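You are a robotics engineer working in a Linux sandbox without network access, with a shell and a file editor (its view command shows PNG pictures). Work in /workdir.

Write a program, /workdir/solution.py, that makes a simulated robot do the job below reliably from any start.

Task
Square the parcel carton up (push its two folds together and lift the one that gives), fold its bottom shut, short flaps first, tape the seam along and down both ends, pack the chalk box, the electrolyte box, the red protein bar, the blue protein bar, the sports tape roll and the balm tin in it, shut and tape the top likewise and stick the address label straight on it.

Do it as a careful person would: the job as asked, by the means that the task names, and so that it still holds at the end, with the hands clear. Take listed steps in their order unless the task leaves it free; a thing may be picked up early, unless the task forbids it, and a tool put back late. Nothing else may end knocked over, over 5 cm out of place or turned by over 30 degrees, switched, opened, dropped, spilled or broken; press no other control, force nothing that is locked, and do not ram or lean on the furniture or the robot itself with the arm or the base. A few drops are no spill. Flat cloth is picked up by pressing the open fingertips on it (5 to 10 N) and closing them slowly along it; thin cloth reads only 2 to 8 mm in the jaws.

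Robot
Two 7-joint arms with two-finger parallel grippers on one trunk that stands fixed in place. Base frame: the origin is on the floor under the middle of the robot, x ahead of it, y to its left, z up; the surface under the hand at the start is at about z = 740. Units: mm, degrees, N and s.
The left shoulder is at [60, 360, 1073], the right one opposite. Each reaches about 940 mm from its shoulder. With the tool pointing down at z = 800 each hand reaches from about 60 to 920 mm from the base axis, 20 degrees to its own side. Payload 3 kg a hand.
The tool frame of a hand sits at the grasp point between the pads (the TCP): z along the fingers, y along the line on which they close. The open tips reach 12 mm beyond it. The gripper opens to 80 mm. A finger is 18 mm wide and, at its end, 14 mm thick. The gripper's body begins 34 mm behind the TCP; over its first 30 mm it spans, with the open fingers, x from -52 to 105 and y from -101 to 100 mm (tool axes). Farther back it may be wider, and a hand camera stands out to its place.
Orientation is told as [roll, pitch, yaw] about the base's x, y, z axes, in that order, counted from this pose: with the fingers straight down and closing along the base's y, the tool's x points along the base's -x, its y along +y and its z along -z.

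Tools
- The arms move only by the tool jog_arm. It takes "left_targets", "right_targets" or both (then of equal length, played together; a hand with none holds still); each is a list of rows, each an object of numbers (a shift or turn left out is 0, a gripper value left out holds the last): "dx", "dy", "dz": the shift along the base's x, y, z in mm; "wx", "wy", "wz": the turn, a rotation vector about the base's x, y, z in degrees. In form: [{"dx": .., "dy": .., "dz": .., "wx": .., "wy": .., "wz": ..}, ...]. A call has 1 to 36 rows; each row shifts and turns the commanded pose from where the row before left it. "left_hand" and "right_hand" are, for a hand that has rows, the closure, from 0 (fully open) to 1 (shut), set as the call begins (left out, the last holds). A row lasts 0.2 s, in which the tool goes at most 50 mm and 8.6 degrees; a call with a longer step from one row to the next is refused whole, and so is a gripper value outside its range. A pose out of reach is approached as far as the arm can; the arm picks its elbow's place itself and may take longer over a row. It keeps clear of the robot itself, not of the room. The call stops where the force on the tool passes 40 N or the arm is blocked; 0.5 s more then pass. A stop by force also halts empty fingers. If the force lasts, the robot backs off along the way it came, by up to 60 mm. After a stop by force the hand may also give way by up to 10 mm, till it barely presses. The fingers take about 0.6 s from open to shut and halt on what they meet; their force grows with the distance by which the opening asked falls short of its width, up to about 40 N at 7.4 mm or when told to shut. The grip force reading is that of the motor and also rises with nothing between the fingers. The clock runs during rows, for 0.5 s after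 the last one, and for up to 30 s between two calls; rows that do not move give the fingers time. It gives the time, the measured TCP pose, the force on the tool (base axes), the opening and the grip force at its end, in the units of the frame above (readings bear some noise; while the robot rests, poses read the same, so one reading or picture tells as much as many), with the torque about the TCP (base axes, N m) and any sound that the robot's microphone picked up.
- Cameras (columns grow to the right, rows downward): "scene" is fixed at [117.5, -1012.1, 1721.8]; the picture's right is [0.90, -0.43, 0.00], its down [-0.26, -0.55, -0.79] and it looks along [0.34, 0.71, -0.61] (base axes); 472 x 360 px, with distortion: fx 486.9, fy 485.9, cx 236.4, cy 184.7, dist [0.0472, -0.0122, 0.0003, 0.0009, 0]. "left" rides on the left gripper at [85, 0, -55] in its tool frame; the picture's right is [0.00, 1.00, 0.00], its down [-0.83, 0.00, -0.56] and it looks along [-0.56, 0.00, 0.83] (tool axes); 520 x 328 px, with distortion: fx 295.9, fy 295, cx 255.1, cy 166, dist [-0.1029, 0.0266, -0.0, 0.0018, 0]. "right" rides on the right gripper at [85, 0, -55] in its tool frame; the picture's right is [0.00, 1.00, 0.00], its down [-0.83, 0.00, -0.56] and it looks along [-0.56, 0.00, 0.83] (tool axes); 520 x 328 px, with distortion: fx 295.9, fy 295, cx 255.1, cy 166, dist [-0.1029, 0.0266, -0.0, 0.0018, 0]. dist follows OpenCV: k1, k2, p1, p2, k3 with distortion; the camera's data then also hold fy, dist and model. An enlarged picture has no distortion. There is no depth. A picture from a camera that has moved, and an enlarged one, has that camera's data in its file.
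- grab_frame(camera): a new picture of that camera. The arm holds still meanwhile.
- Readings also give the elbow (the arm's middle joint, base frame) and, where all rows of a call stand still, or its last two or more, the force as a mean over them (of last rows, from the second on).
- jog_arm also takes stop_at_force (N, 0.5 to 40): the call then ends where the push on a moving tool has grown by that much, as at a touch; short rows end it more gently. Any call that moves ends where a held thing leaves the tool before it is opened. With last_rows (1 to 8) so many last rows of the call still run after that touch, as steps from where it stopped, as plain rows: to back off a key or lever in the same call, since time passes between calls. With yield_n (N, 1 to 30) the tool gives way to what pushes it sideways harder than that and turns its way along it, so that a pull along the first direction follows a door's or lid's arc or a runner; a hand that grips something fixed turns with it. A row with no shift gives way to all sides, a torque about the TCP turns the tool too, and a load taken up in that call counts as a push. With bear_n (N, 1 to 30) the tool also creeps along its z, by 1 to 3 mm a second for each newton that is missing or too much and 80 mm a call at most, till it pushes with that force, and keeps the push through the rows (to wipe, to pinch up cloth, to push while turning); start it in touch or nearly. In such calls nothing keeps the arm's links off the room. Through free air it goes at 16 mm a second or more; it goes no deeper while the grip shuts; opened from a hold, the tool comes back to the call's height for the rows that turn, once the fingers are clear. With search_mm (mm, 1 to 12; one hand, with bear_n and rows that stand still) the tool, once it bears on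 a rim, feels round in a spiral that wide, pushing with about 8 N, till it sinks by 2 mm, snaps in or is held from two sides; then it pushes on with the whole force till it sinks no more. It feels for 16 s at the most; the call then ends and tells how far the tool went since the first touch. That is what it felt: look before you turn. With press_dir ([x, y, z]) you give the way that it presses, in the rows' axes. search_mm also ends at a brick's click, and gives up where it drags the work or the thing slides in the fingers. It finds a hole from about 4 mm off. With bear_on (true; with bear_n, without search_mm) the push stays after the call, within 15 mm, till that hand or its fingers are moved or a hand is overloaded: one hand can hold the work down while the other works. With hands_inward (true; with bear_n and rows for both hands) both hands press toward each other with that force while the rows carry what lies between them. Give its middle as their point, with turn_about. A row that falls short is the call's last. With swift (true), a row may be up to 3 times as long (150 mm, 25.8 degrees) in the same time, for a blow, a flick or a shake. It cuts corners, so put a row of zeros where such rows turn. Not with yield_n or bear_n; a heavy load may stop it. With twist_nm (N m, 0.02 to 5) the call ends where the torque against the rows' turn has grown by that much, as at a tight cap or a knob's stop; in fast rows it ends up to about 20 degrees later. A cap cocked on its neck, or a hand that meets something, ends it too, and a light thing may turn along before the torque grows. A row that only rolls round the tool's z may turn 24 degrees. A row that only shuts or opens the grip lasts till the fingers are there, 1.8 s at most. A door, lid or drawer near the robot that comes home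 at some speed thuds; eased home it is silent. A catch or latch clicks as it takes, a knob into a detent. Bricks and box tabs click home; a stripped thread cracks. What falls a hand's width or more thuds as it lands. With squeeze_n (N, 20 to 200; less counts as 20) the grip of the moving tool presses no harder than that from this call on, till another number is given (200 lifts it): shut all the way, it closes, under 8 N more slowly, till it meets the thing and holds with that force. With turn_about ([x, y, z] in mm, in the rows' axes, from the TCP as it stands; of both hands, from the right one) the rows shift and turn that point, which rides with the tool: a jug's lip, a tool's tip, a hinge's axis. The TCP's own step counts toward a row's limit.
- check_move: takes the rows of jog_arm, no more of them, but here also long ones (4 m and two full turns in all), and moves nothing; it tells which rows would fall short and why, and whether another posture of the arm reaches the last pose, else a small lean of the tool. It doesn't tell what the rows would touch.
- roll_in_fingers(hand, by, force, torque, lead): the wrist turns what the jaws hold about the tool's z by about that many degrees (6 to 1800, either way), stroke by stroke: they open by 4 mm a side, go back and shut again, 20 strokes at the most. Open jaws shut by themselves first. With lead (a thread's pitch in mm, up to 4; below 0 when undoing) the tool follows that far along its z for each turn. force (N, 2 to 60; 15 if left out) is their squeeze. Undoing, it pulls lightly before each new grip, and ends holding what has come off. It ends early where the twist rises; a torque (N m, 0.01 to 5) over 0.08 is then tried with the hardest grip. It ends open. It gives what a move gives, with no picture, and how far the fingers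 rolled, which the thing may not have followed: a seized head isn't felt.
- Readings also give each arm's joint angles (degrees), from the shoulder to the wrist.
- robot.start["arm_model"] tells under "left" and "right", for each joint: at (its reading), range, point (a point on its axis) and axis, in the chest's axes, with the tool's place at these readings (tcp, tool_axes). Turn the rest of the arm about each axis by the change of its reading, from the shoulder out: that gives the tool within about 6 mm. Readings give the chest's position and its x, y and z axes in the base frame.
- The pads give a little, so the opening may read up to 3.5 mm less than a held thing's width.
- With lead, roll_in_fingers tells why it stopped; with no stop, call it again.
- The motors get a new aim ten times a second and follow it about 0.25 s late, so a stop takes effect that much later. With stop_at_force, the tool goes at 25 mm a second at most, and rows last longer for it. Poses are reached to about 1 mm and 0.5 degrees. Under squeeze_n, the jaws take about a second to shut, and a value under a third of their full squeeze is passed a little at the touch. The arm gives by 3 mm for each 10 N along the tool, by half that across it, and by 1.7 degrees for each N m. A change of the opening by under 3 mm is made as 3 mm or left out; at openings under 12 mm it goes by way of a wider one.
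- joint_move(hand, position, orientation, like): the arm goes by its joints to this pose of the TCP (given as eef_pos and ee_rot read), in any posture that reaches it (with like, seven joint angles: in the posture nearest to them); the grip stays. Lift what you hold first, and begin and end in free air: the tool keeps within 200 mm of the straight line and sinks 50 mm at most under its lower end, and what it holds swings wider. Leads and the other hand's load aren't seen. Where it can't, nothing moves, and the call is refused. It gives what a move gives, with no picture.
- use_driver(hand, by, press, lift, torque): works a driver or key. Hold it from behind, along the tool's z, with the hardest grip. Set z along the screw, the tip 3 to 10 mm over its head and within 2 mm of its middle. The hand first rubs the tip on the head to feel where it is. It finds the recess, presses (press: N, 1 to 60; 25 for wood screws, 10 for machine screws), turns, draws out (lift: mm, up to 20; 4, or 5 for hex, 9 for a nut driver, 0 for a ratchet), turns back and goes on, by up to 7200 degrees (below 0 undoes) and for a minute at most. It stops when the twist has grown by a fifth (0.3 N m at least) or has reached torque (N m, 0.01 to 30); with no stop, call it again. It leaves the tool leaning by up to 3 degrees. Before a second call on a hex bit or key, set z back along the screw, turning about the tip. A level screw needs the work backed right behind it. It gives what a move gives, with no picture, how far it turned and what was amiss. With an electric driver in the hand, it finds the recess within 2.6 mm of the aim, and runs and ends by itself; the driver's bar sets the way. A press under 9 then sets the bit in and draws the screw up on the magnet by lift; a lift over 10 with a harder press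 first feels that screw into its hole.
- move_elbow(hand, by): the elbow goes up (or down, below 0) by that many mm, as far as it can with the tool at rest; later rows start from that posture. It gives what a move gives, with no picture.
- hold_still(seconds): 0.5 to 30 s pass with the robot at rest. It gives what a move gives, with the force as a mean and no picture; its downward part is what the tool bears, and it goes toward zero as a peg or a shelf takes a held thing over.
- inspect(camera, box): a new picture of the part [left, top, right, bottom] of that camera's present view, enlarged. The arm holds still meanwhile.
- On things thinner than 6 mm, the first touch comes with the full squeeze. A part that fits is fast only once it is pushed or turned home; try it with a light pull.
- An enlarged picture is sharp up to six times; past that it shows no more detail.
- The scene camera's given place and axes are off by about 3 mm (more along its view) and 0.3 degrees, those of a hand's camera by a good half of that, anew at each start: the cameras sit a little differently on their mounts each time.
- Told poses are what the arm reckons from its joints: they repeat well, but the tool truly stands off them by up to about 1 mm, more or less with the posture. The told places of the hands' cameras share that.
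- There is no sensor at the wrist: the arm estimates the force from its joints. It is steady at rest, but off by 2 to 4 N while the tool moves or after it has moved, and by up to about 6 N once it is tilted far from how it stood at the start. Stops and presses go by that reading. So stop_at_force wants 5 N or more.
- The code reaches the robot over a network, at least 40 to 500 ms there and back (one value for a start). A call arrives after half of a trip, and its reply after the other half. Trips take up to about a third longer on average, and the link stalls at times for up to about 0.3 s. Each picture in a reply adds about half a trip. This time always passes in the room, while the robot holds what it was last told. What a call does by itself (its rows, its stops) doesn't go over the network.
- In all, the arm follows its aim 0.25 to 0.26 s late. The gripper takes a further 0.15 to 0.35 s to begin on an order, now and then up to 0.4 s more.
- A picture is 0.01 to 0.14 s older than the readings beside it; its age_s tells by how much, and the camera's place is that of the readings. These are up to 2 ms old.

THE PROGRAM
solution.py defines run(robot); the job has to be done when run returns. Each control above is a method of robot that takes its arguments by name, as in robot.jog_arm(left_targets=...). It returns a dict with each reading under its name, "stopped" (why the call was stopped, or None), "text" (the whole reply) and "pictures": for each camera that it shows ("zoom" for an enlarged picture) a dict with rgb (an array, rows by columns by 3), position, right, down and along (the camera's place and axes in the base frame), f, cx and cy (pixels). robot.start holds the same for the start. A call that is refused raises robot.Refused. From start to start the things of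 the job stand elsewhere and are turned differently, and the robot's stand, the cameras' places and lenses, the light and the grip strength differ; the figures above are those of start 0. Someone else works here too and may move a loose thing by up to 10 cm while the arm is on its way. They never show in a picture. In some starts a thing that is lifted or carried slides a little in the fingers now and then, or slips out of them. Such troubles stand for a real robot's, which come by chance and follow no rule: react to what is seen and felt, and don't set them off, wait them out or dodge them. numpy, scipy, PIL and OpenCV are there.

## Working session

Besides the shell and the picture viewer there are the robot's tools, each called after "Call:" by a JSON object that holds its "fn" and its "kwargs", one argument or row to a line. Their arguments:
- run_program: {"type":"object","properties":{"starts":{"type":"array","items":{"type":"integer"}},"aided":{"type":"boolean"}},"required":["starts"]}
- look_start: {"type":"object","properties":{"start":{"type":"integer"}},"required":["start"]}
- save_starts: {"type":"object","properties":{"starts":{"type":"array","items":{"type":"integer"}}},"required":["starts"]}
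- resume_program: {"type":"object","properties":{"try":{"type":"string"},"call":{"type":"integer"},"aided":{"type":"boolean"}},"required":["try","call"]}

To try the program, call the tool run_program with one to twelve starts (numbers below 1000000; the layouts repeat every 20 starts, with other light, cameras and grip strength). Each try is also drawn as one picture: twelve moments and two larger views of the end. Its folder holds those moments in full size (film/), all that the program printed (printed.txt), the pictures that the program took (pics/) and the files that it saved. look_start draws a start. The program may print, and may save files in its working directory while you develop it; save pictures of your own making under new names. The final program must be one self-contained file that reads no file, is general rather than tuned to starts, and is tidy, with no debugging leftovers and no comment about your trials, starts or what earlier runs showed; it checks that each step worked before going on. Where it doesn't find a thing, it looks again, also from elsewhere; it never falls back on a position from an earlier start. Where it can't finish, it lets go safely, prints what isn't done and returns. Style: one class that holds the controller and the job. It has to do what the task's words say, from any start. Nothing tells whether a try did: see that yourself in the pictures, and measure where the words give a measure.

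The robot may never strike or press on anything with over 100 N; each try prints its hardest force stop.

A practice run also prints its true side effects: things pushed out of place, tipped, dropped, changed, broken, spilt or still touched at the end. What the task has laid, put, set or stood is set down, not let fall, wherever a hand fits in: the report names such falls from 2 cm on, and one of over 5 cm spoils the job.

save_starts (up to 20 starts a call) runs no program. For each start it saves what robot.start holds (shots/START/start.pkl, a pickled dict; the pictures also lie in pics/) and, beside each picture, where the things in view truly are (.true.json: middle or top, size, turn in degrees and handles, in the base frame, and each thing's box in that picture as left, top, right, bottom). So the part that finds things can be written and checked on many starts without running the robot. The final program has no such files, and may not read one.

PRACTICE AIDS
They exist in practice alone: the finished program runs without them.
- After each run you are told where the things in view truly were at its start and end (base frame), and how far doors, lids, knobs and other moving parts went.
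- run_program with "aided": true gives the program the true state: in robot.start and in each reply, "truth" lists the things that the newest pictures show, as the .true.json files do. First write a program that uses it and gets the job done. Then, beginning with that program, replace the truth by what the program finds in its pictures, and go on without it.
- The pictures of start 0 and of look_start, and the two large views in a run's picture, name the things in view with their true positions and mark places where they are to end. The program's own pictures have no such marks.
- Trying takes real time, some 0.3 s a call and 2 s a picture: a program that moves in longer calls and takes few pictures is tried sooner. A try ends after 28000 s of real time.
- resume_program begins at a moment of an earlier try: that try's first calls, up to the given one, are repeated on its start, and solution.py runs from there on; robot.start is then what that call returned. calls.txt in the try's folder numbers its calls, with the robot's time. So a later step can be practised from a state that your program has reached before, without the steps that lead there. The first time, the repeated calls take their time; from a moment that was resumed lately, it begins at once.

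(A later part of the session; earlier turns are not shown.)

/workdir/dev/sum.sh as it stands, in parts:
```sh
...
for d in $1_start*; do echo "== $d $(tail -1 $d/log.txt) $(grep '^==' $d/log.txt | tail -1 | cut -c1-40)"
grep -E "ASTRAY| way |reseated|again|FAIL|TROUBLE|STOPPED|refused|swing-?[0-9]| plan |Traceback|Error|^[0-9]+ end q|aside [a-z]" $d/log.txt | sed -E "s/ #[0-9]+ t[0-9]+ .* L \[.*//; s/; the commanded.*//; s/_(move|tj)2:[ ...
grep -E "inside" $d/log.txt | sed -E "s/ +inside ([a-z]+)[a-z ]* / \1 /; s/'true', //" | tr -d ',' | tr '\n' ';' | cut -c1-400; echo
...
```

Call:
{"fn": "run_program", "kwargs": {
  "starts": [210,211,212,213,214,215,216,217,219,222],
  "aided": true
}}

```text
start 210: the program ran to its end; ended at 1525 s after 872 calls; force stops 0; side effects: none; picture: runs/100_start210/film.png
truly, at the start (base frame, mm): parcel carton middle [588.0, 15.0, 742.0], turned -90.0 degrees; chalk box middle [784.0, 39.0, 757.0], turned 159.0 degrees; parcel carton inside top [543.0, 15.0, 828.0], turned -90.0 degrees; electrolyte box middle [683.0, 218.0, 753.0], turned -129.0 degrees; red protein bar middle [449.0, 349.0, 749.0], turned 103.0 degrees; blue protein bar middle [548.0, 220.0, 749.0], turned -94.0 degrees; sports tape roll middle [573.0, 413.0, 752.0], turned -169.0 degrees; balm tin middle [742.0, 323.0, 751.0], turned -67.0 degrees; address label middle [663.0, -515.0, 815.0], turned -90.0 degrees; parcel carton back wall middle [588.0, -155.0, 752.0], turned to 178.0 degrees (shut 90.0, open 0.0); parcel carton back bottom flap middle [494.0, -155.0, 752.0], turned to 0.0 degrees (shut 90.0, open 0.0); parcel carton back top flap middle [682.0, -155.0, 752.0], turned to 0.0 degrees (shut 90.0, open 0.0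); red tape gun middle [587.0, -356.0, 769.0], turned 2.0 degrees; parcel carton front bottom flap middle [494.0, 15.0, 742.0], turned to 0.0 degrees (shut 90.0, open 0.0); parcel carton front top flap middle [682.0, 15.0, 742.0], turned to 0.0 degrees (shut 90.0, open 0.0); parcel carton left wall middle [588.0, 50.0, 749.0], turned to 2.0 degrees (shut 90.0, open 0.0)
truly, at the end (base frame, mm): parcel carton middle [607.0, -9.0, 792.0], turned -63.0 degrees; address label middle [491.0, -68.0, 845.0], turned 26.0 degrees
truly, parts that move: parcel carton back wall turns from 90 (shut) to 0 (open) degrees: 178 at the start, 46.7 to 178 on the way, 90.1 at the end; parcel carton back bottom flap turns from 90 (shut) to 0 (open) degrees: 0 at the start, -2.1 to 90.3 on the way, 90 at the end; parcel carton back top flap turns from 90 (shut) to 0 (open) degrees: 0 at the start, -2.1 to 90.3 on the way, 90.2 at the end; parcel carton front bottom flap turns from 90 (shut) to 0 (open) degrees: 0 at the start, -1.9 to 90.3 on the way, 90 at the end; parcel carton front top flap turns from 90 (shut) to 0 (open) degrees: 0 at the start, -2 to 90.3 on the way, 90.2 at the end; parcel carton left wall turns from 90 (shut) to 0 (open) degrees: 2 at the start, 2 to 133.3 on the way, 89.9 at the end; parcel carton left top flap turns from 90 (shut) to 0 (open) degrees: 0 at the start, 0 to 120.4 on the way, 89.9 at the end; parcel carton left bottom flap turns from 90 (shut) to 0 (open) degrees: 0 at the start, -0.5 to 120.6 on the way, 89.7 at the end
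Trouble in trying to make room: the hand has no room at the chalk box
Trouble in trying to pack the sports tape roll: stopped in row 4 (left hand): the held thing left the tool; the commanded pose is now the measured one
Trouble in trying to pack the balm tin: test
Trouble in trying to tape the top: stopped (right hand): the held thing left the tool; the commanded pose is now the measured one
The parcel is packed, taped and labelled.

start 211: the program ran to its end; ended at 1410 s after 790 calls; force stops 0; side effects: none; picture: runs/100_start211/film.png
truly, at the start (base frame, mm): parcel carton middle [492.0, -54.0, 742.0], turned -77.0 degrees; chalk box middle [648.0, 121.0, 757.0], turned -161.0 degrees; parcel carton inside top [449.0, -64.0, 828.0], turned -77.0 degrees; electrolyte box middle [674.0, 250.0, 753.0], turned 44.0 degrees; red protein bar middle [470.0, 219.0, 749.0], turned 99.0 degrees; blue protein bar middle [731.0, 18.0, 749.0], turned -64.0 degrees; sports tape roll middle [417.0, 349.0, 752.0], turned -122.0 degrees; balm tin middle [555.0, 301.0, 751.0], turned 106.0 degrees; address label middle [570.0, -622.0, 815.0], turned -68.0 degrees; parcel carton back wall middle [531.0, -219.0, 752.0], turned to 178.0 degrees (shut 90.0, open 0.0); parcel carton back top flap middle [622.0, -198.0, 752.0], turned to 0.0 degrees (shut 90.0, open 0.0); parcel carton back bottom flap middle [439.0, -240.0, 752.0], turned to 0.0 degrees (shut 90.0, open 0.0); parcel carton right bottom flap middle [451.0, -274.0, 745.0], turned to -0.0 degrees (shut 90.0, open 0.0); parcel carton left wall middle [484.0, -19.0, 749.0], turned to 2.0 degrees (shut 90.0, open 0.0); parcel carton front top flap middle [583.0, -32.0, 742.0], turned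 to 0.0 degrees (shut 90.0, open 0.0); parcel carton front bottom flap middle [401.0, -75.0, 742.0], turned to 0.0 degrees (shut 90.0, open 0.0)
truly, at the end (base frame, mm): parcel carton middle [613.0, 9.0, 792.0], turned -63.0 degrees; address label middle [501.0, -56.0, 845.0], turned 27.0 degrees
truly, parts that move: parcel carton back wall turns from 90 (shut) to 0 (open) degrees: 178 at the start, 46.7 to 178 on the way, 90.1 at the end; parcel carton back top flap turns from 90 (shut) to 0 (open) degrees: 0 at the start, -2.7 to 90.3 on the way, 90.2 at the end; parcel carton back bottom flap turns from 90 (shut) to 0 (open) degrees: 0 at the start, -2.1 to 90.3 on the way, 90 at the end; parcel carton right bottom flap turns from 90 (shut) to 0 (open) degrees: -0 at the start, -0.1 to 120.1 on the way, 89.7 at the end; parcel carton left wall turns from 90 (shut) to 0 (open) degrees: 2 at the start, 2 to 133.3 on the way, 89.9 at the end; parcel carton front top flap turns from 90 (shut) to 0 (open) degrees: 0 at the start, -1.9 to 90.3 on the way, 90.2 at the end; parcel carton front bottom flap turns from 90 (shut) to 0 (open) degrees: 0 at the start, -2.4 to 90.3 on the way, 90 at the end; parcel carton left top flap turns from 90 (shut) to 0 (open) degrees: 0 at the start, 0 to 120.5 on the way, 89.9 at the end
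Trouble in trying to pack the chalk box: test
The parcel is packed, taped and labelled.

start 212: the program ran to its end; ended at 1667 s after 755 calls; force stops 0; side effects: none; picture: runs/100_start212/film.png
truly, at the start (base frame, mm): parcel carton middle [588.0, 37.0, 742.0], turned -81.0 degrees; chalk box middle [737.0, 275.0, 757.0], turned -23.0 degrees; parcel carton inside top [544.0, 30.0, 828.0], turned -81.0 degrees; electrolyte box middle [505.0, 341.0, 753.0], turned -173.0 degrees; red protein bar middle [508.0, 217.0, 749.0], turned 21.0 degrees; blue protein bar middle [616.0, 245.0, 749.0], turned -115.0 degrees; sports tape roll middle [565.0, 428.0, 752.0], turned -73.0 degrees; balm tin middle [877.0, 270.0, 751.0], turned 40.0 degrees; address label middle [777.0, -461.0, 815.0], turned -122.0 degrees; parcel carton back bottom flap middle [523.0, -146.0, 752.0], turned to 0.0 degrees (shut 90.0, open 0.0); parcel carton back wall middle [616.0, -131.0, 752.0], turned to 178.0 degrees (shut 90.0, open 0.0); parcel carton right bottom flap middle [533.0, -180.0, 745.0], turned to -0.0 degrees (shut 90.0, open 0.0); parcel carton right wall middle [622.0, -165.0, 745.0], turned to 2.0 degrees (shut 90.0, open 0.0); parcel carton back top flap middle [708.0, -115.0, 752.0], turned to 0.0 degrees (shut 90.0, open 0.0); parcel carton front bottom flap middle [495.0, 22.0, 742.0], turned to 0.0 degrees (shut 90.0, open 0.0); parcel carton left bottom flap middle [493.0, 57.0, 749.0], turned to 0.0 degrees (shut 90.0, open 0.0)
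truly, at the end (base frame, mm): parcel carton middle [650.0, 16.0, 792.0], turned -63.0 degrees; address label middle [532.0, -48.0, 845.0], turned 27.0 degrees
truly, parts that move: parcel carton back bottom flap turns from 90 (shut) to 0 (open) degrees: 0 at the start, -2.2 to 90.1 on the way, 90 at the end; parcel carton back wall turns from 90 (shut) to 0 (open) degrees: 178 at the start, 46.3 to 178 on the way, 90.1 at the end; parcel carton right bottom flap turns from 90 (shut) to 0 (open) degrees: -0 at the start, -0.4 to 120.5 on the way, 89.7 at the end; parcel carton right wall turns from 90 (shut) to 0 (open) degrees: 2 at the start, 2 to 133.7 on the way, 89.9 at the end; parcel carton back top flap turns from 90 (shut) to 0 (open) degrees: 0 at the start, -3.3 to 90.3 on the way, 90.2 at the end; parcel carton front bottom flap turns from 90 (shut) to 0 (open) degrees: 0 at the start, -3 to 90.1 on the way, 90 at the end; parcel carton left bottom flap turns from 90 (shut) to 0 (open) degrees: 0 at the start, -0.4 to 119.9 on the way, 89.7 at the end; parcel carton left wall turns from 90 (shut) to 0 (open) degrees: 2 at the start, 2 to 133.7 on the way, 89.9 at the end
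Trouble in trying to pack the balm tin: test
The parcel is packed, taped and labelled.

start 213: the program ran to its end; ended at 1534 s after 849 calls; force stops 0; side effects: none; picture: runs/100_start213/film.png
truly, at the start (base frame, mm): parcel carton middle [391.0, 59.0, 742.0], turned -85.0 degrees; chalk box middle [428.0, 339.0, 757.0], turned 5.0 degrees; parcel carton inside top [347.0, 55.0, 828.0], turned -85.0 degrees; electrolyte box middle [609.0, -71.0, 753.0], turned 123.0 degrees; red protein bar middle [468.0, 274.0, 749.0], turned 178.0 degrees; blue protein bar middle [556.0, 387.0, 749.0], turned 158.0 degrees; sports tape roll middle [416.0, 454.0, 752.0], turned 99.0 degrees; balm tin middle [301.0, 271.0, 751.0], turned -42.0 degrees; address label middle [549.0, -471.0, 815.0], turned -87.0 degrees; parcel carton back top flap middle [500.0, -102.0, 752.0], turned to 0.0 degrees (shut 90.0, open 0.0); parcel carton front top flap middle [485.0, 67.0, 742.0], turned to 0.0 degrees (shut 90.0, open 0.0); parcel carton right top flap middle [500.0, -137.0, 745.0], turned to -0.0 degrees (shut 90.0, open 0.0); parcel carton left top flap middle [477.0, 102.0, 749.0], turned to 0.0 degrees (shut 90.0, open 0.0); parcel carton back wall middle [407.0, -110.0, 752.0], turned to 178.0 degrees (shut 90.0, open 0.0); parcel carton right wall middle [410.0, -146.0, 745.0], turned to 2.0 degrees (shut 90.0, open 0.0); parcel carton left wall middle [388.0, 94.0, 749.0], turned to 2.0 degrees (shut 90.0, open 0.0)
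truly, at the end (base frame, mm): parcel carton middle [563.0, 1.0, 792.0], turned -62.0 degrees; address label middle [454.0, -61.0, 845.0], turned 31.0 degrees
truly, parts that move: parcel carton back top flap turns from 90 (shut) to 0 (open) degrees: 0 at the start, -2.7 to 90.3 on the way, 90.2 at the end; parcel carton front top flap turns from 90 (shut) to 0 (open) degrees: 0 at the start, -1.6 to 90.3 on the way, 90.2 at the end; parcel carton right top flap turns from 90 (shut) to 0 (open) degrees: -0 at the start, -0.3 to 119.7 on the way, 89.9 at the end; parcel carton left top flap turns from 90 (shut) to 0 (open) degrees: 0 at the start, -0.2 to 120 on the way, 89.9 at the end; parcel carton back wall turns from 90 (shut) to 0 (open) degrees: 178 at the start, 46.9 to 178 on the way, 90.1 at the end; parcel carton right wall turns from 90 (shut) to 0 (open) degrees: 2 at the start, 2 to 133.1 on the way, 89.9 at the end; parcel carton left wall turns from 90 (shut) to 0 (open) degrees: 2 at the start, 2 to 89.9 on the way, 89.9 at the end; parcel carton right bottom flap turns from 90 (shut) to 0 (open) degrees: -0 at the start, -0.1 to 120.2 on the way, 89.7 at the end
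Trouble in trying to open the carton: the hands have no room at it
Trouble in trying to pack the red protein bar: test
The parcel is packed, taped and labelled.

start 214: the program ran to its end; ended at 1194 s after 721 calls; force stops 0; side effects: balm tin was let fall 4 cm into its place; picture: runs/100_start214/film.png
truly, at the start (base frame, mm): parcel carton middle [491.0, 128.0, 742.0], turned -75.0 degrees; chalk box middle [382.0, 434.0, 757.0], turned 142.0 degrees; parcel carton inside top [448.0, 116.0, 828.0], turned -75.0 degrees; electrolyte box middle [708.0, 189.0, 753.0], turned -12.0 degrees; red protein bar middle [738.0, 461.0, 749.0], turned 39.0 degrees; blue protein bar middle [533.0, 370.0, 749.0], turned -64.0 degrees; sports tape roll middle [433.0, 574.0, 752.0], turned 76.0 degrees; balm tin middle [542.0, 520.0, 751.0], turned 114.0 degrees; address label middle [562.0, -397.0, 815.0], turned -70.0 degrees; parcel carton back top flap middle [627.0, -11.0, 752.0], turned to 0.0 degrees (shut 90.0, open 0.0); parcel carton back wall middle [536.0, -36.0, 752.0], turned to 178.0 degrees (shut 90.0, open 0.0); parcel carton front top flap middle [581.0, 153.0, 742.0], turned to 0.0 degrees (shut 90.0, open 0.0); parcel carton right wall middle [546.0, -70.0, 745.0], turned to 2.0 degrees (shut 90.0, open 0.0); parcel carton left top flap middle [568.0, 186.0, 749.0], turned to 0.0 degrees (shut 90.0, open 0.0); parcel carton left wall middle [482.0, 162.0, 749.0], turned to 2.0 degrees (shut 90.0, open 0.0); parcel carton back bottom flap middle [446.0, -61.0, 752.0], turned to 0.0 degrees (shut 90.0, open 0.0)
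truly, at the end (base frame, mm): 
truly, parts that move: parcel carton back top flap turns from 90 (shut) to 0 (open) degrees: 0 at the start, 0 to 1.4 on the way, 1.2 at the end; parcel carton back wall turns from 90 (shut) to 0 (open) degrees: 178 at the start, 47.1 to 178 on the way, 90.1 at the end; parcel carton front top flap turns from 90 (shut) to 0 (open) degrees: 0 at the start, -1.4 to 1.1 on the way, -1.3 at the end; parcel carton right wall turns from 90 (shut) to 0 (open) degrees: 2 at the start, 2 to 132.9 on the way, 89.9 at the end; parcel carton left top flap turns from 90 (shut) to 0 (open) degrees: 0 at the start, 0 to 0.4 on the way, 0.3 at the end; parcel carton left wall turns from 90 (shut) to 0 (open) degrees: 2 at the start, 2 to 132.9 on the way, 89.9 at the end; parcel carton back bottom flap turns from 90 (shut) to 0 (open) degrees: 0 at the start, -2.2 to 90.3 on the way, 90.1 at the end; parcel carton right bottom flap turns from 90 (shut) to 0 (open) degrees: -0 at the start, -0 to 119.5 on the way, 89.9 at the end
Trouble in trying to pack the red protein bar: test
Trouble in trying to pack the balm tin: stopped (left hand): the held thing left the tool; the commanded pose is now the measured one
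Trouble in trying to pack the balm tin: the balm tin is not to be found
Trouble in trying to pack the balm tin: the balm tin is not to be found
Trouble in trying to pack the balm tin: the balm tin is not to be found
Not done: pack the balm tin, fold the top shut, tape the top, take the label, stick the label on, put the tape gun back.

start 215: the program ran to its end; ended at 1569 s after 887 calls; force stops 1, the hardest at 76 N; side effects: none; picture: runs/100_start215/film.png
truly, at the start (base frame, mm): parcel carton middle [551.0, -26.0, 742.0], turned -58.0 degrees; chalk box middle [803.0, 107.0, 757.0], turned -80.0 degrees; parcel carton inside top [513.0, -50.0, 828.0], turned -58.0 degrees; electrolyte box middle [591.0, 251.0, 753.0], turned 12.0 degrees; red protein bar middle [687.0, 169.0, 749.0], turned -88.0 degrees; blue protein bar middle [665.0, 428.0, 749.0], turned -173.0 degrees; sports tape roll middle [441.0, 266.0, 752.0], turned 55.0 degrees; balm tin middle [491.0, 371.0, 751.0], turned 150.0 degrees; address label middle [545.0, -510.0, 815.0], turned -111.0 degrees; parcel carton back bottom flap middle [561.0, -220.0, 752.0], turned to 0.0 degrees (shut 90.0, open 0.0); parcel carton back wall middle [641.0, -171.0, 752.0], turned to 178.0 degrees (shut 90.0, open 0.0); parcel carton right bottom flap middle [583.0, -248.0, 745.0], turned to -0.0 degrees (shut 90.0, open 0.0); parcel carton back top flap middle [720.0, -122.0, 752.0], turned to 0.0 degrees (shut 90.0, open 0.0); parcel carton front bottom flap middle [472.0, -76.0, 742.0], turned to 0.0 degrees (shut 90.0, open 0.0); parcel carton left bottom flap middle [456.0, -44.0, 749.0], turned to 0.0 degrees (shut 90.0, open 0.0); parcel carton left wall middle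 [533.0, 3.0, 749.0], turned to 2.0 degrees (shut 90.0, open 0.0)
truly, at the end (base frame, mm): parcel carton middle [610.0, -6.0, 792.0], turned -63.0 degrees; address label middle [492.0, -66.0, 845.0], turned 26.0 degrees; red tape gun middle [682.0, -329.0, 769.0], turned 4.0 degrees; label feeder middle [569.0, -519.0, 777.0], turned -111.0 degrees; parcel carton right wall middle [589.0, -155.0, 792.0], turned to 89.8 degrees (shut 90.0, open 0.0); parcel carton back top flap middle [495.0, -67.0, 843.0], turned to 90.2 degrees (shut 90.0, open 0.0); parcel carton front top flap middle [572.0, -26.0, 843.0], turned to 90.2 degrees (shut 90.0, open 0.0); parcel carton back wall middle [456.0, -87.0, 792.0], turned to 90.2 degrees (shut 90.0, open 0.0); parcel carton left top flap middle [497.0, 23.0, 839.0], turned to 89.9 degrees (shut 90.0, open 0.0); leaflet middle [974.0, -104.0, 873.0], turned -90.0 degrees
truly, parts that move: parcel carton back bottom flap turns from 90 (shut) to 0 (open) degrees: 0 at the start, -2 to 90.3 on the way, 90 at the end; parcel carton back wall turns from 90 (shut) to 0 (open) degrees: 178 at the start, 46.6 to 178 on the way, 90.2 at the end; parcel carton right bottom flap turns from 90 (shut) to 0 (open) degrees: -0 at the start, -0.2 to 120.1 on the way, 89.7 at the end; parcel carton back top flap turns from 90 (shut) to 0 (open) degrees: 0 at the start, -2.5 to 90.3 on the way, 90.2 at the end; parcel carton front bottom flap turns from 90 (shut) to 0 (open) degrees: 0 at the start, -1.7 to 90.3 on the way, 90 at the end; parcel carton left bottom flap turns from 90 (shut) to 0 (open) degrees: 0 at the start, -0.3 to 119.7 on the way, 89.7 at the end; parcel carton left wall turns from 90 (shut) to 0 (open) degrees: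 2 at the start, 2 to 133.4 on the way, 89.8 at the end; parcel carton left top flap turns from 90 (shut) to 0 (open) degrees: 0 at the start, 0 to 119.9 on the way, 89.9 at the end
Trouble in trying to pack the red protein bar: test
Trouble in trying to pack the sports tape roll: stopped in row 7 (left hand): the held thing left the tool; the commanded pose is now the measured one
Trouble in trying to pack the balm tin: stopped in row 4 (left hand): the held thing left the tool; the commanded pose is now the measured one
Trouble in trying to tape the top: stopped (right hand): the held thing left the tool; the commanded pose is now the measured one
Trouble in trying to put the tape gun back: stopped in row 4 (right hand): the force on the tool passed its limit at 76 N (the readings are from after the stop); the commanded pose is now the measured one
The parcel is packed, taped and labelled.

start 216: the program ran to its end; ended at 1141 s after 646 calls; force stops 1, the hardest at 68 N; side effects: finger tape was dropped, not set down; sports tape roll was let fall 14 cm into its place; picture: runs/100_start216/film.png
truly, at the start (base frame, mm): parcel carton middle [488.0, 65.0, 742.0], turned -90.0 degrees; chalk box middle [370.0, 416.0, 757.0], turned 121.0 degrees; parcel carton inside top [443.0, 65.0, 828.0], turned -90.0 degrees; electrolyte box middle [720.0, 254.0, 753.0], turned 173.0 degrees; red protein bar middle [347.0, 294.0, 749.0], turned 64.0 degrees; blue protein bar middle [645.0, 397.0, 749.0], turned 117.0 degrees; sports tape roll middle [460.0, 467.0, 752.0], turned -81.0 degrees; balm tin middle [559.0, 424.0, 751.0], turned 13.0 degrees; address label middle [563.0, -465.0, 815.0], turned -90.0 degrees; parcel carton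 back wall middle [488.0, -105.0, 752.0], turned to 178.0 degrees (shut 90.0, open 0.0); parcel carton right wall middle [488.0, -140.0, 745.0], turned to 2.0 degrees (shut 90.0, open 0.0); parcel carton back bottom flap middle [394.0, -105.0, 752.0], turned to 0.0 degrees (shut 90.0, open 0.0); parcel carton back top flap middle [582.0, -105.0, 752.0], turned to 0.0 degrees (shut 90.0, open 0.0); parcel carton right bottom flap middle [398.0, -140.0, 745.0], turned to -0.0 degrees (shut 90.0, open 0.0); parcel carton right top flap middle [578.0, -140.0, 745.0], turned to -0.0 degrees (shut 90.0, open 0.0); parcel carton left wall middle [488.0, 100.0, 749.0], turned to 2.0 degrees (shut 90.0, open 0.0)
truly, at the end (base frame, mm): parcel carton middle [602.0, 9.0, 792.0], turned -64.0 degrees; chalk box middle [567.0, -7.0, 761.0], turned 27.0 degrees; electrolyte box middle [490.0, -46.0, 757.0], turned 27.0 degrees; red protein bar middle [490.0, -46.0, 779.0], turned 27.0 degrees; blue protein bar middle [490.0, -45.0, 798.0], turned 27.0 degrees; sports tape roll middle [624.0, 16.0, 766.0], turned -64.0 degrees; balm tin middle [559.0, 424.0, 751.0], turned 13.0 degrees; address label middle [563.0, -465.0, 815.0], turned -90.0 degrees; parcel carton left top flap middle [470.0, 80.0, 882.0], turned to -0.0 degrees (shut 90.0, open 0.0); parcel carton right top flap middle [578.0, -139.0, 882.0], turned to 0.0 degrees (shut 90.0, open 0.0); parcel carton back top flap middle [447.0, -68.0, 886.0], turned to 1.0 degrees (shut 90.0, open 0.0)
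truly, parts that move: parcel carton back wall turns from 90 (shut) to 0 (open) degrees: 178 at the start, 46.7 to 178 on the way, 90.1 at the end; parcel carton right wall turns from 90 (shut) to 0 (open) degrees: 2 at the start, 2 to 133.3 on the way, 89.9 at the end; parcel carton back bottom flap turns from 90 (shut) to 0 (open) degrees: 0 at the start, -2.3 to 90.3 on the way, 90.2 at the end; parcel carton back top flap turns from 90 (shut) to 0 (open) degrees: 0 at the start, -0.1 to 1.4 on the way, 1 at the end; parcel carton right bottom flap turns from 90 (shut) to 0 (open) degrees: -0 at the start, -0.2 to 119.6 on the way, 89.9 at the end; parcel carton right top flap turns from 90 (shut) to 0 (open) degrees: -0 at the start, -0 to -0 on the way, 0 at the end; parcel carton left wall turns from 90 (shut) to 0 (open) degrees: 2 at the start, 2 to 133.3 on the way, 89.9 at the end; parcel carton front top flap turns from 90 (shut) to 0 (open) degrees: 0 at the start, -1.1 to 1.6 on the way, 0.8 at the end
Trouble in trying to pack the red protein bar: stopped in row 7 (left hand): the held thing left the tool; the commanded pose is now the measured one
Trouble in trying to pack the red protein bar: stopped (left hand): the held thing left the tool; the commanded pose is now the measured one
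Trouble in trying to pack the sports tape roll: stopped in row 4 (left hand): the held thing left the tool; the commanded pose is now the measured one
Trouble in trying to pack the sports tape roll: test
Trouble in trying to pack the sports tape roll: stopped (left hand): the force on the tool passed its limit at 68 N (the readings are from after the stop); the commanded pose is now the measured one
Trouble in trying to pack the sports tape roll: stopped in row 2 (left hand): the force on the tool changed by as much as was asked; the commanded pose now lies on the row's line, as far along as the tool got
Not done: pack the sports tape roll, pack the balm tin, fold the top shut, tape the top, take the label, stick the label on, put the tape gun back.

start 217: the program ran to its end; ended at 1790 s after 925 calls; force stops 0; side effects: none; picture: runs/100_start217/film.png
truly, at the start (base frame, mm): parcel carton middle [537.0, 99.0, 742.0], turned -93.0 degrees; chalk box middle [700.0, 521.0, 757.0], turned 96.0 degrees; parcel carton inside top [492.0, 101.0, 828.0], turned -93.0 degrees; electrolyte box middle [640.0, 416.0, 753.0], turned 168.0 degrees; red protein bar middle [500.0, 342.0, 749.0], turned -165.0 degrees; blue protein bar middle [442.0, 434.0, 749.0], turned -62.0 degrees; sports tape roll middle [656.0, 265.0, 752.0], turned -57.0 degrees; balm tin middle [532.0, 481.0, 751.0], turned 86.0 degrees; address label middle [645.0, -463.0, 815.0], turned -73.0 degrees; parcel carton back top flap middle [620.0, -76.0, 752.0], turned to 0.0 degrees (shut 90.0, open 0.0); leaflet middle [866.0, 47.0, 873.0], turned -89.0 degrees; parcel carton right top flap middle [614.0, -111.0, 745.0], turned to -0.0 degrees (shut 90.0, open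 0.0); parcel carton back wall middle [527.0, -71.0, 752.0], turned to 178.0 degrees (shut 90.0, open 0.0); parcel carton front top flap middle [630.0, 93.0, 742.0], turned to 0.0 degrees (shut 90.0, open 0.0); parcel carton right wall middle [525.0, -106.0, 745.0], turned to 2.0 degrees (shut 90.0, open 0.0); parcel carton left top flap middle [628.0, 128.0, 749.0], turned to 0.0 degrees (shut 90.0, open 0.0)
truly, at the end (base frame, mm): parcel carton middle [607.0, 20.0, 792.0], turned -62.0 degrees; address label middle [494.0, -42.0, 845.0], turned 27.0 degrees
truly, parts that move: parcel carton back top flap turns from 90 (shut) to 0 (open) degrees: 0 at the start, -2.4 to 90.3 on the way, 90.2 at the end; parcel carton right top flap turns from 90 (shut) to 0 (open) degrees: -0 at the start, -0.2 to 119.9 on the way, 89.9 at the end; parcel carton back wall turns from 90 (shut) to 0 (open) degrees: 178 at the start, 46.6 to 178 on the way, 90.1 at the end; parcel carton front top flap turns from 90 (shut) to 0 (open) degrees: 0 at the start, -2.2 to 90.3 on the way, 90.2 at the end; parcel carton right wall turns from 90 (shut) to 0 (open) degrees: 2 at the start, 2 to 133.4 on the way, 89.9 at the end; parcel carton left top flap turns from 90 (shut) to 0 (open) degrees: 0 at the start, 0 to 120.4 on the way, 89.9 at the end; parcel carton right bottom flap turns from 90 (shut) to 0 (open) degrees: -0 at the start, -0.2 to 119.3 on the way, 89.7 at the end; parcel carton back bottom flap turns from 90 (shut) to 0 (open) degrees: 0 at the start, -1.5 to 90.3 on the way, 90 at the end
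Trouble in trying to pack the electrolyte box: stopped in row 5 (left hand): the held thing left the tool; the commanded pose is now the measured one
Trouble in trying to pack the red protein bar: stopped in row 6 (left hand): the held thing left the tool; the commanded pose is now the measured one
Trouble in trying to pack the red protein bar: stopped in row 4 (left hand): the held thing left the tool; the commanded pose is now the measured one
Trouble in trying to pack the sports tape roll: test
Trouble in trying to tape the top: stopped (right hand): the held thing left the tool; the commanded pose is now the measured one
The parcel is packed, taped and labelled.

start 219: the program ran to its end; ended at 1021 s after 583 calls; force stops 0; side effects: balm tin was dropped, not set down; balm tin was let fall 15 cm into its place; picture: runs/100_start219/film.png
truly, at the start (base frame, mm): parcel carton middle [531.0, 112.0, 742.0], turned -79.0 degrees; chalk box middle [749.0, 205.0, 757.0], turned -147.0 degrees; parcel carton inside top [488.0, 103.0, 828.0], turned -79.0 degrees; electrolyte box middle [423.0, 409.0, 753.0], turned 93.0 degrees; red protein bar middle [402.0, 268.0, 749.0], turned -124.0 degrees; blue protein bar middle [639.0, 383.0, 749.0], turned -178.0 degrees; sports tape roll middle [336.0, 393.0, 752.0], turned -133.0 degrees; balm tin middle [533.0, 442.0, 751.0], turned 87.0 degrees; address label middle [655.0, -490.0, 815.0], turned -85.0 degrees; parcel carton back top flap middle [657.0, -36.0, 752.0], turned to 0.0 degrees (shut 90.0, open 0.0); leaflet middle [839.0, -98.0, 873.0], turned -92.0 degrees; parcel carton back wall middle [565.0, -55.0, 752.0], turned to 178.0 degrees (shut 90.0, open 0.0); parcel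 carton front top flap middle [623.0, 130.0, 742.0], turned to 0.0 degrees (shut 90.0, open 0.0); parcel carton left top flap middle [612.0, 164.0, 749.0], turned to 0.0 degrees (shut 90.0, open 0.0); parcel carton left wall middle [524.0, 146.0, 749.0], turned to 2.0 degrees (shut 90.0, open 0.0); parcel carton back bottom flap middle [473.0, -73.0, 752.0], turned to 0.0 degrees (shut 90.0, open 0.0)
truly, at the end (base frame, mm): parcel carton middle [576.0, 7.0, 792.0], turned -62.0 degrees; chalk box middle [543.0, -12.0, 761.0], turned -153.0 degrees; electrolyte box middle [466.0, -51.0, 757.0], turned 28.0 degrees; red protein bar middle [467.0, -53.0, 779.0], turned -152.0 degrees; blue protein bar middle [466.0, -51.0, 798.0], turned 28.0 degrees; sports tape roll middle [540.0, -14.0, 790.0], turned 133.0 degrees; balm tin middle [651.0, -31.0, 751.0], turned 112.0 degrees; address label middle [655.0, -490.0, 815.0], turned -85.0 degrees; parcel carton left top flap middle [442.0, 75.0, 882.0], turned to 0.0 degrees (shut 90.0, open 0.0); parcel carton back top flap middle [422.0, -73.0, 886.0], turned to 1.0 degrees (shut 90.0, open 0.0); parcel carton right top flap middle [555.0, -141.0, 882.0], turned to -0.0 degrees (shut 90.0, open 0.0)
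truly, parts that move: parcel carton back top flap turns from 90 (shut) to 0 (open) degrees: 0 at the start, -0.2 to 1 on the way, 1 at the end; parcel carton back wall turns from 90 (shut) to 0 (open) degrees: 178 at the start, 47.2 to 178 on the way, 90.1 at the end; parcel carton front top flap turns from 90 (shut) to 0 (open) degrees: 0 at the start, -1.5 to 0.8 on the way, -0.4 at the end; parcel carton left top flap turns from 90 (shut) to 0 (open) degrees: 0 at the start, 0 to 0 on the way, 0 at the end; parcel carton left wall turns from 90 (shut) to 0 (open) degrees: 2 at the start, 2 to 132.8 on the way, 89.9 at the end; parcel carton back bottom flap turns from 90 (shut) to 0 (open) degrees: 0 at the start, -2.1 to 90.3 on the way, 90.2 at the end; parcel carton left bottom flap turns from 90 (shut) to 0 (open) degrees: 0 at the start, 0 to 120.2 on the way, 89.9 at the end; parcel carton front bottom flap turns from 90 (shut) to 0 (open) degrees: 0 at the start, -1.9 to 90.3 on the way, 90.1 at the end
Trouble in trying to pack the balm tin: test
Trouble in trying to pack the balm tin: stopped in row 2 (left hand): the force on the tool changed by as much as was asked; the commanded pose now lies on the row's line, as far along as the tool got
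Trouble in trying to pack the balm tin: the balm tin does not stay in one place
Trouble in trying to pack the balm tin: the balm tin does not stay in one place
Not done: pack the balm tin, fold the top shut, tape the top, take the label, stick the label on, put the tape gun back.

start 222: the program ran to its end; ended at 1408 s after 756 calls; force stops 0; side effects: none; picture: runs/100_start222/film.png
truly, at the start (base frame, mm): parcel carton middle [638.0, 65.0, 742.0], turned -90.0 degrees; chalk box middle [781.0, 230.0, 757.0], turned -137.0 degrees; parcel carton inside top [593.0, 65.0, 828.0], turned -90.0 degrees; electrolyte box middle [664.0, 394.0, 753.0], turned -116.0 degrees; red protein bar middle [500.0, 233.0, 749.0], turned -135.0 degrees; blue protein bar middle [462.0, 345.0, 749.0], turned 85.0 degrees; sports tape roll middle [777.0, 352.0, 752.0], turned -139.0 degrees; balm tin middle [608.0, 276.0, 751.0], turned 174.0 degrees; address label middle [713.0, -465.0, 815.0], turned -90.0 degrees; parcel carton back top flap middle [732.0, -105.0, 752.0], turned to 0.0 degrees (shut 90.0, open 0.0); parcel carton back wall middle [638.0, -105.0, 752.0], turned to 178.0 degrees (shut 90.0, open 0.0); parcel carton right wall middle [638.0, -140.0, 745.0], turned to 2.0 degrees (shut 90.0, open 0.0); parcel carton back bottom flap middle [544.0, -105.0, 752.0], turned to 0.0 degrees (shut 90.0, open 0.0); parcel carton right bottom flap middle [548.0, -140.0, 745.0], turned to -0.0 degrees (shut 90.0, open 0.0); red tape gun middle [637.0, -306.0, 769.0], turned 2.0 degrees; parcel carton front top flap middle [732.0, 65.0, 742.0], turned to 0.0 degrees (shut 90.0, open 0.0)
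truly, at the end (base frame, mm): parcel carton middle [662.0, 22.0, 792.0], turned -62.0 degrees; address label middle [545.0, -40.0, 845.0], turned 27.0 degrees
truly, parts that move: parcel carton back top flap turns from 90 (shut) to 0 (open) degrees: 0 at the start, -2.9 to 90.3 on the way, 90.2 at the end; parcel carton back wall turns from 90 (shut) to 0 (open) degrees: 178 at the start, 47 to 178 on the way, 90.2 at the end; parcel carton right wall turns from 90 (shut) to 0 (open) degrees: 2 at the start, 2 to 133 on the way, 89.8 at the end; parcel carton back bottom flap turns from 90 (shut) to 0 (open) degrees: 0 at the start, -2.2 to 90.3 on the way, 90 at the end; parcel carton right bottom flap turns from 90 (shut) to 0 (open) degrees: -0 at the start, -0.2 to 119.9 on the way, 89.7 at the end; parcel carton front top flap turns from 90 (shut) to 0 (open) degrees: 0 at the start, -1.5 to 90.3 on the way, 90.2 at the end; parcel carton left wall turns from 90 (shut) to 0 (open) degrees: 2 at the start, 2 to 133 on the way, 89.8 at the end; parcel carton front bottom flap turns from 90 (shut) to 0 (open) degrees: 0 at the start, -2.1 to 90.3 on the way, 90 at the end
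Trouble in trying to pack the blue protein bar: test
The parcel is packed, taped and labelled.
```

```bash
cd /workdir; F='s/ #[0-9]+ t[0-9]+ .* L \[.*//; s/; the commanded.*//; s/_(move|tj)2:[0-9]+ //'; for s in 210 211 212 213 214 215 217 222; do echo "-- $s $(sed -n '/ASTRAY/,/^==/p' runs/100_start$s/log.txt | grep -E "ASTRAY| way | rake |aside|toppled" | sed -E "$F" | cut -c1-60 | tr '\n' ';')"; done; for s in 216 219; do echo "== $s"; sed -n '/ASTRAY/,$p' runs/100_start$s/log.txt | grep -vE "^ +(right) \[|trouble #" | sed -E "$F" | cut -c1-140 | head -27; done
```

```text
-- 210 ASTRAY balm tin -56 148;140 way [ -34. -126.    0.] -64 -28;
-- 211 ASTRAY chalk box 45 155;103 way [-50. -87.   0.] -61 0;
-- 212 ASTRAY balm tin -9 135;132 way [ -34. -126.    0.] -71 -22;
-- 213 ASTRAY red protein bar 59 153;126 way [-26. -97.   0.] -37 0;
-- 214 ASTRAY red protein bar -9 152;112 way [ -41. -155.    0.] -64 0;
-- 215 ASTRAY red protein bar -28 156;114 way [ -41. -155.    0.] -64 0;
-- 217 ASTRAY sports tape roll -2 152;157 way [   0. -160.    0.] -71 0;
-- 222 ASTRAY blue protein bar 5 138;116 way [ -65. -113.    0.] -64 -14;
== 216
ASTRAY sports tape roll -9 137
TROUBLE pack:1702 Trouble('test')
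     left [650, 32, 910] [26, 32, 3, 97, -2, 51, 58]
167   inside sports tape roll 0.0000 ('true', -11, 106, 26, -1, 90)
      forms 0.00 0.00 ([624.0, 16.0, 766.0], -64.0, 90)
168   see sports tape roll q0.00 None  FAIL
      forms 0.63 0.94 ([624.0, 16.0, 766.0], -64.0, 90)
169   see sports tape roll q0.94 [625, 17, -63] err 0.8 1.0 0.6 
      plan left room -10 [625.  17. 928.]
   STOPPED #621 joint_move stopped (left hand): the force on the tool passed its limit at 68 N (the readings are from after the stop)
TROUBLE pack:1696 pick:1746 recover:1015 topple:1046 swing:801 Trouble('stopped (left hand): the force on the tool passed its limit at 68 N 
     left [629, 31, 940] [44, 29, -15, 99, 9, 55, -36]
171   inside sports tape roll 0.0000 ('true', -11, 106, 26, -1, 90)
      plan left room -10 [625.  17. 928.]
172   see sports tape roll q0.98 [624, 19, -64] err -0.2 3.0 0.2 
TROUBLE pack:1696 pick:1746 recover:1015 topple:1047 Trouble("stopped in row 2 (left hand): the force on the tool changed by as much as was 
     left [624, 20, 894] [43, 32, -14, 102, 10, 47, -39]
end t1141 cpu 87
== 219
ASTRAY balm tin -67 146
TROUBLE pack:1702 Trouble('test')
     left [664, -24, 910] [14, 42, 24, 85, -18, 57, 70]
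128   inside balm tin 0.0000 ('true', -66, 132, 11, -5, 0)
      forms 0.56 0.77 ([651.0, -31.0, 751.0], 112.0, 0)
129   see balm tin q0.77 [655, -29, -56] err 4.0 2.1 11.9 
      plan left room -27 [655. -29. 928.]
130   see balm tin q0.77 [655, -43, 9] err 3.7 -12.3 -13.1 
      plan left room -1 [655. -43. 928.]
131   see balm tin q0.00 [775, -58, 4] err 123.8 -26.6 -18.4 FAIL
132   see balm tin q0.53 [656, -27, 135] err 5.2 4.0 23.3 FAIL
133   see balm tin q0.87 [647, -25, -5] err -4.2 5.9 -27.1 
      plan left room 7 [647. -25. 928.]
134   see balm tin q0.00 [762, -58, -5] err 111.4 -27.3 -27.2 FAIL
135   see balm tin q0.64 [655, -28, -42] err 3.7 3.1 25.8 FAIL
136   see balm tin q0.87 [646, -25, -5] err -4.5 6.0 -27.2 
      plan left room 7 [646. -25. 928.]
TROUBLE pack:1696 pick:1746 recover:1015 topple:1047 Trouble("stopped in row 2 (left hand): the force on the tool changed by as much as was 
     left [648, -26, 893] [62, 45, -37, 89, 32, 56, 10]
138   inside balm tin 0.0000 ('true', -66, 132, 11, -5, 0)
      plan left room 7 [646. -25. 928.]
139   see balm tin q0.00 [763, -58, -5] err 111.8 -27.3 -27.2 FAIL
140   see balm tin q0.70 [654, -28, -46] err 3.0 3.0 22.3 
      plan left room -7 [654. -28. 928.]
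141   see balm tin q0.89 [656, -37, 44] err 5.0 -5.9 21.6 
      plan left room -8 [656. -37. 928.]
142   see balm tin q0.85 [656, -27, 126] err 4.6 3.7 14.2 
```

```bash
cd /workdir && F='s/ #[0-9]+ t[0-9]+ .* L \[.*//; s/; the commanded.*//; s/_(move|tj)2:[0-9]+ //'; sed -n '/== pack the balm/,$p' runs/100_start214/log.txt | grep -E "inside|TROUBLE|left \[" | sed -E "$F" | cut -c1-130 | head -3; echo == 215; sed -n '/== put the tape gun/,$p' runs/100_start215/log.txt | sed -E "$F" | cut -c1-150 | head -22; ls runs/100_start214/*inside* | tail -3
```

```text
TROUBLE pack:1702 _put_in:2049 put_in:1828 swing:801 Trouble('stopped (left hand): the held thing left the tool
     left [563, 490, 914] [-49, 7, 34, 142, -1, 21, -15]
158   inside balm tin 0.0000
== 215
== put the tape gun back step 18 #825 t1444
      forms 0.00 0.96 0.00 0.00 ([571.0, -304.0, 768.0], 36.0, 174)
219   see tape gun q0.96 [574, -301, 36] err 3.0 2.5 -0.1 
220   see tape gun q0.98 [579, -294, 37] err 10.5 8.2 1.6 
221   see tape gun q0.86 [565, -301, 35] err -2.2 -0.4 0.5 
222   see tape gun q0.96 [577, -292, 36] err 10.9 8.0 1.4 
223   see tape gun q0.95 [566, -297, 35] err 3.4 0.8 -0.3 
224   see tape gun q0.93 [566, -296, 34] err 4.3 2.9 0.1 
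225 hangs
226 turned
   STOPPED #853 jog_arm stopped in row 4 (right hand): the force on the tool passed its limit at 76 N (the readings are from after the stop)
TROUBLE return_gun:1519 take_gun:1552 recover:1019 flip_gun:1116 Trouble('stopped in row 4 (right hand): the force on the tool passed its limit at 76 
227 trouble
     left [421, 256, 1232] [15, -38, -4, 133, 10, 78, -59]
     right [549, -356, 787] [-55, 37, 43, 134, -119, 15, 88]
      forms 0.97 0.04 0.60 0.58 ([695.0, -338.0, 769.0], 3.0, 0)
228   see tape gun q0.97 [697, -337, 363] err 2.2 1.4 0.3 
229   see tape gun q0.98 [696, -337, 363] err 1.3 1.0 0.3 
230   see tape gun q0.99 [696, -337, 364] err 1.0 0.9 0.6 
231 lifted
end t1569 cpu 70
runs/100_start214/s158_inside.png
runs/100_start214/s172_inside.png
runs/100_start214/s186_inside.png
```

```bash
cd /workdir && python3 - <<'EOF'
from PIL import Image
import glob
fs=sorted(glob.glob('runs/100_start214/s1[56][0-9]_balm.png'))
print([f[-13:-9] for f in fs])
ims=[Image.open(f).crop((0,0,520,328)).resize((400,252)) for f in fs if f[-12:-9] in('159','160','161','166','167','168')]
W=Image.new('RGB',(1200,504))
for k,i in enumerate(ims): W.paste(i,(k%3*400,k//3*252))
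W.save('/tmp/m.png')
EOF
grep -c "forms.*(" runs/100_start214/log.txt; sed -n '/== pack the balm/,$p' runs/100_start214/log.txt | grep -E "forms.*\(|trouble" | cut -c1-140| head -3
```

```text
['s153', 's154', 's155', 's159', 's160', 's161', 's162', 's163', 's164', 's165', 's166', 's167', 's168', 's169']
1
157 trouble #576 t1031 [558, 1, 792] -63.0 90  L [-1,2,1] o42.8 m32 R [0,-2,-2] o40.2 m36 thud
171 trouble #624 t1086  L [1,0,0] o79.8 m56 R [1,-1,-1] o56.2 m36
185 trouble #670 t1135  L [1,1,0] o79.8 m56 R [0,-1,0] o72.2 m36
```

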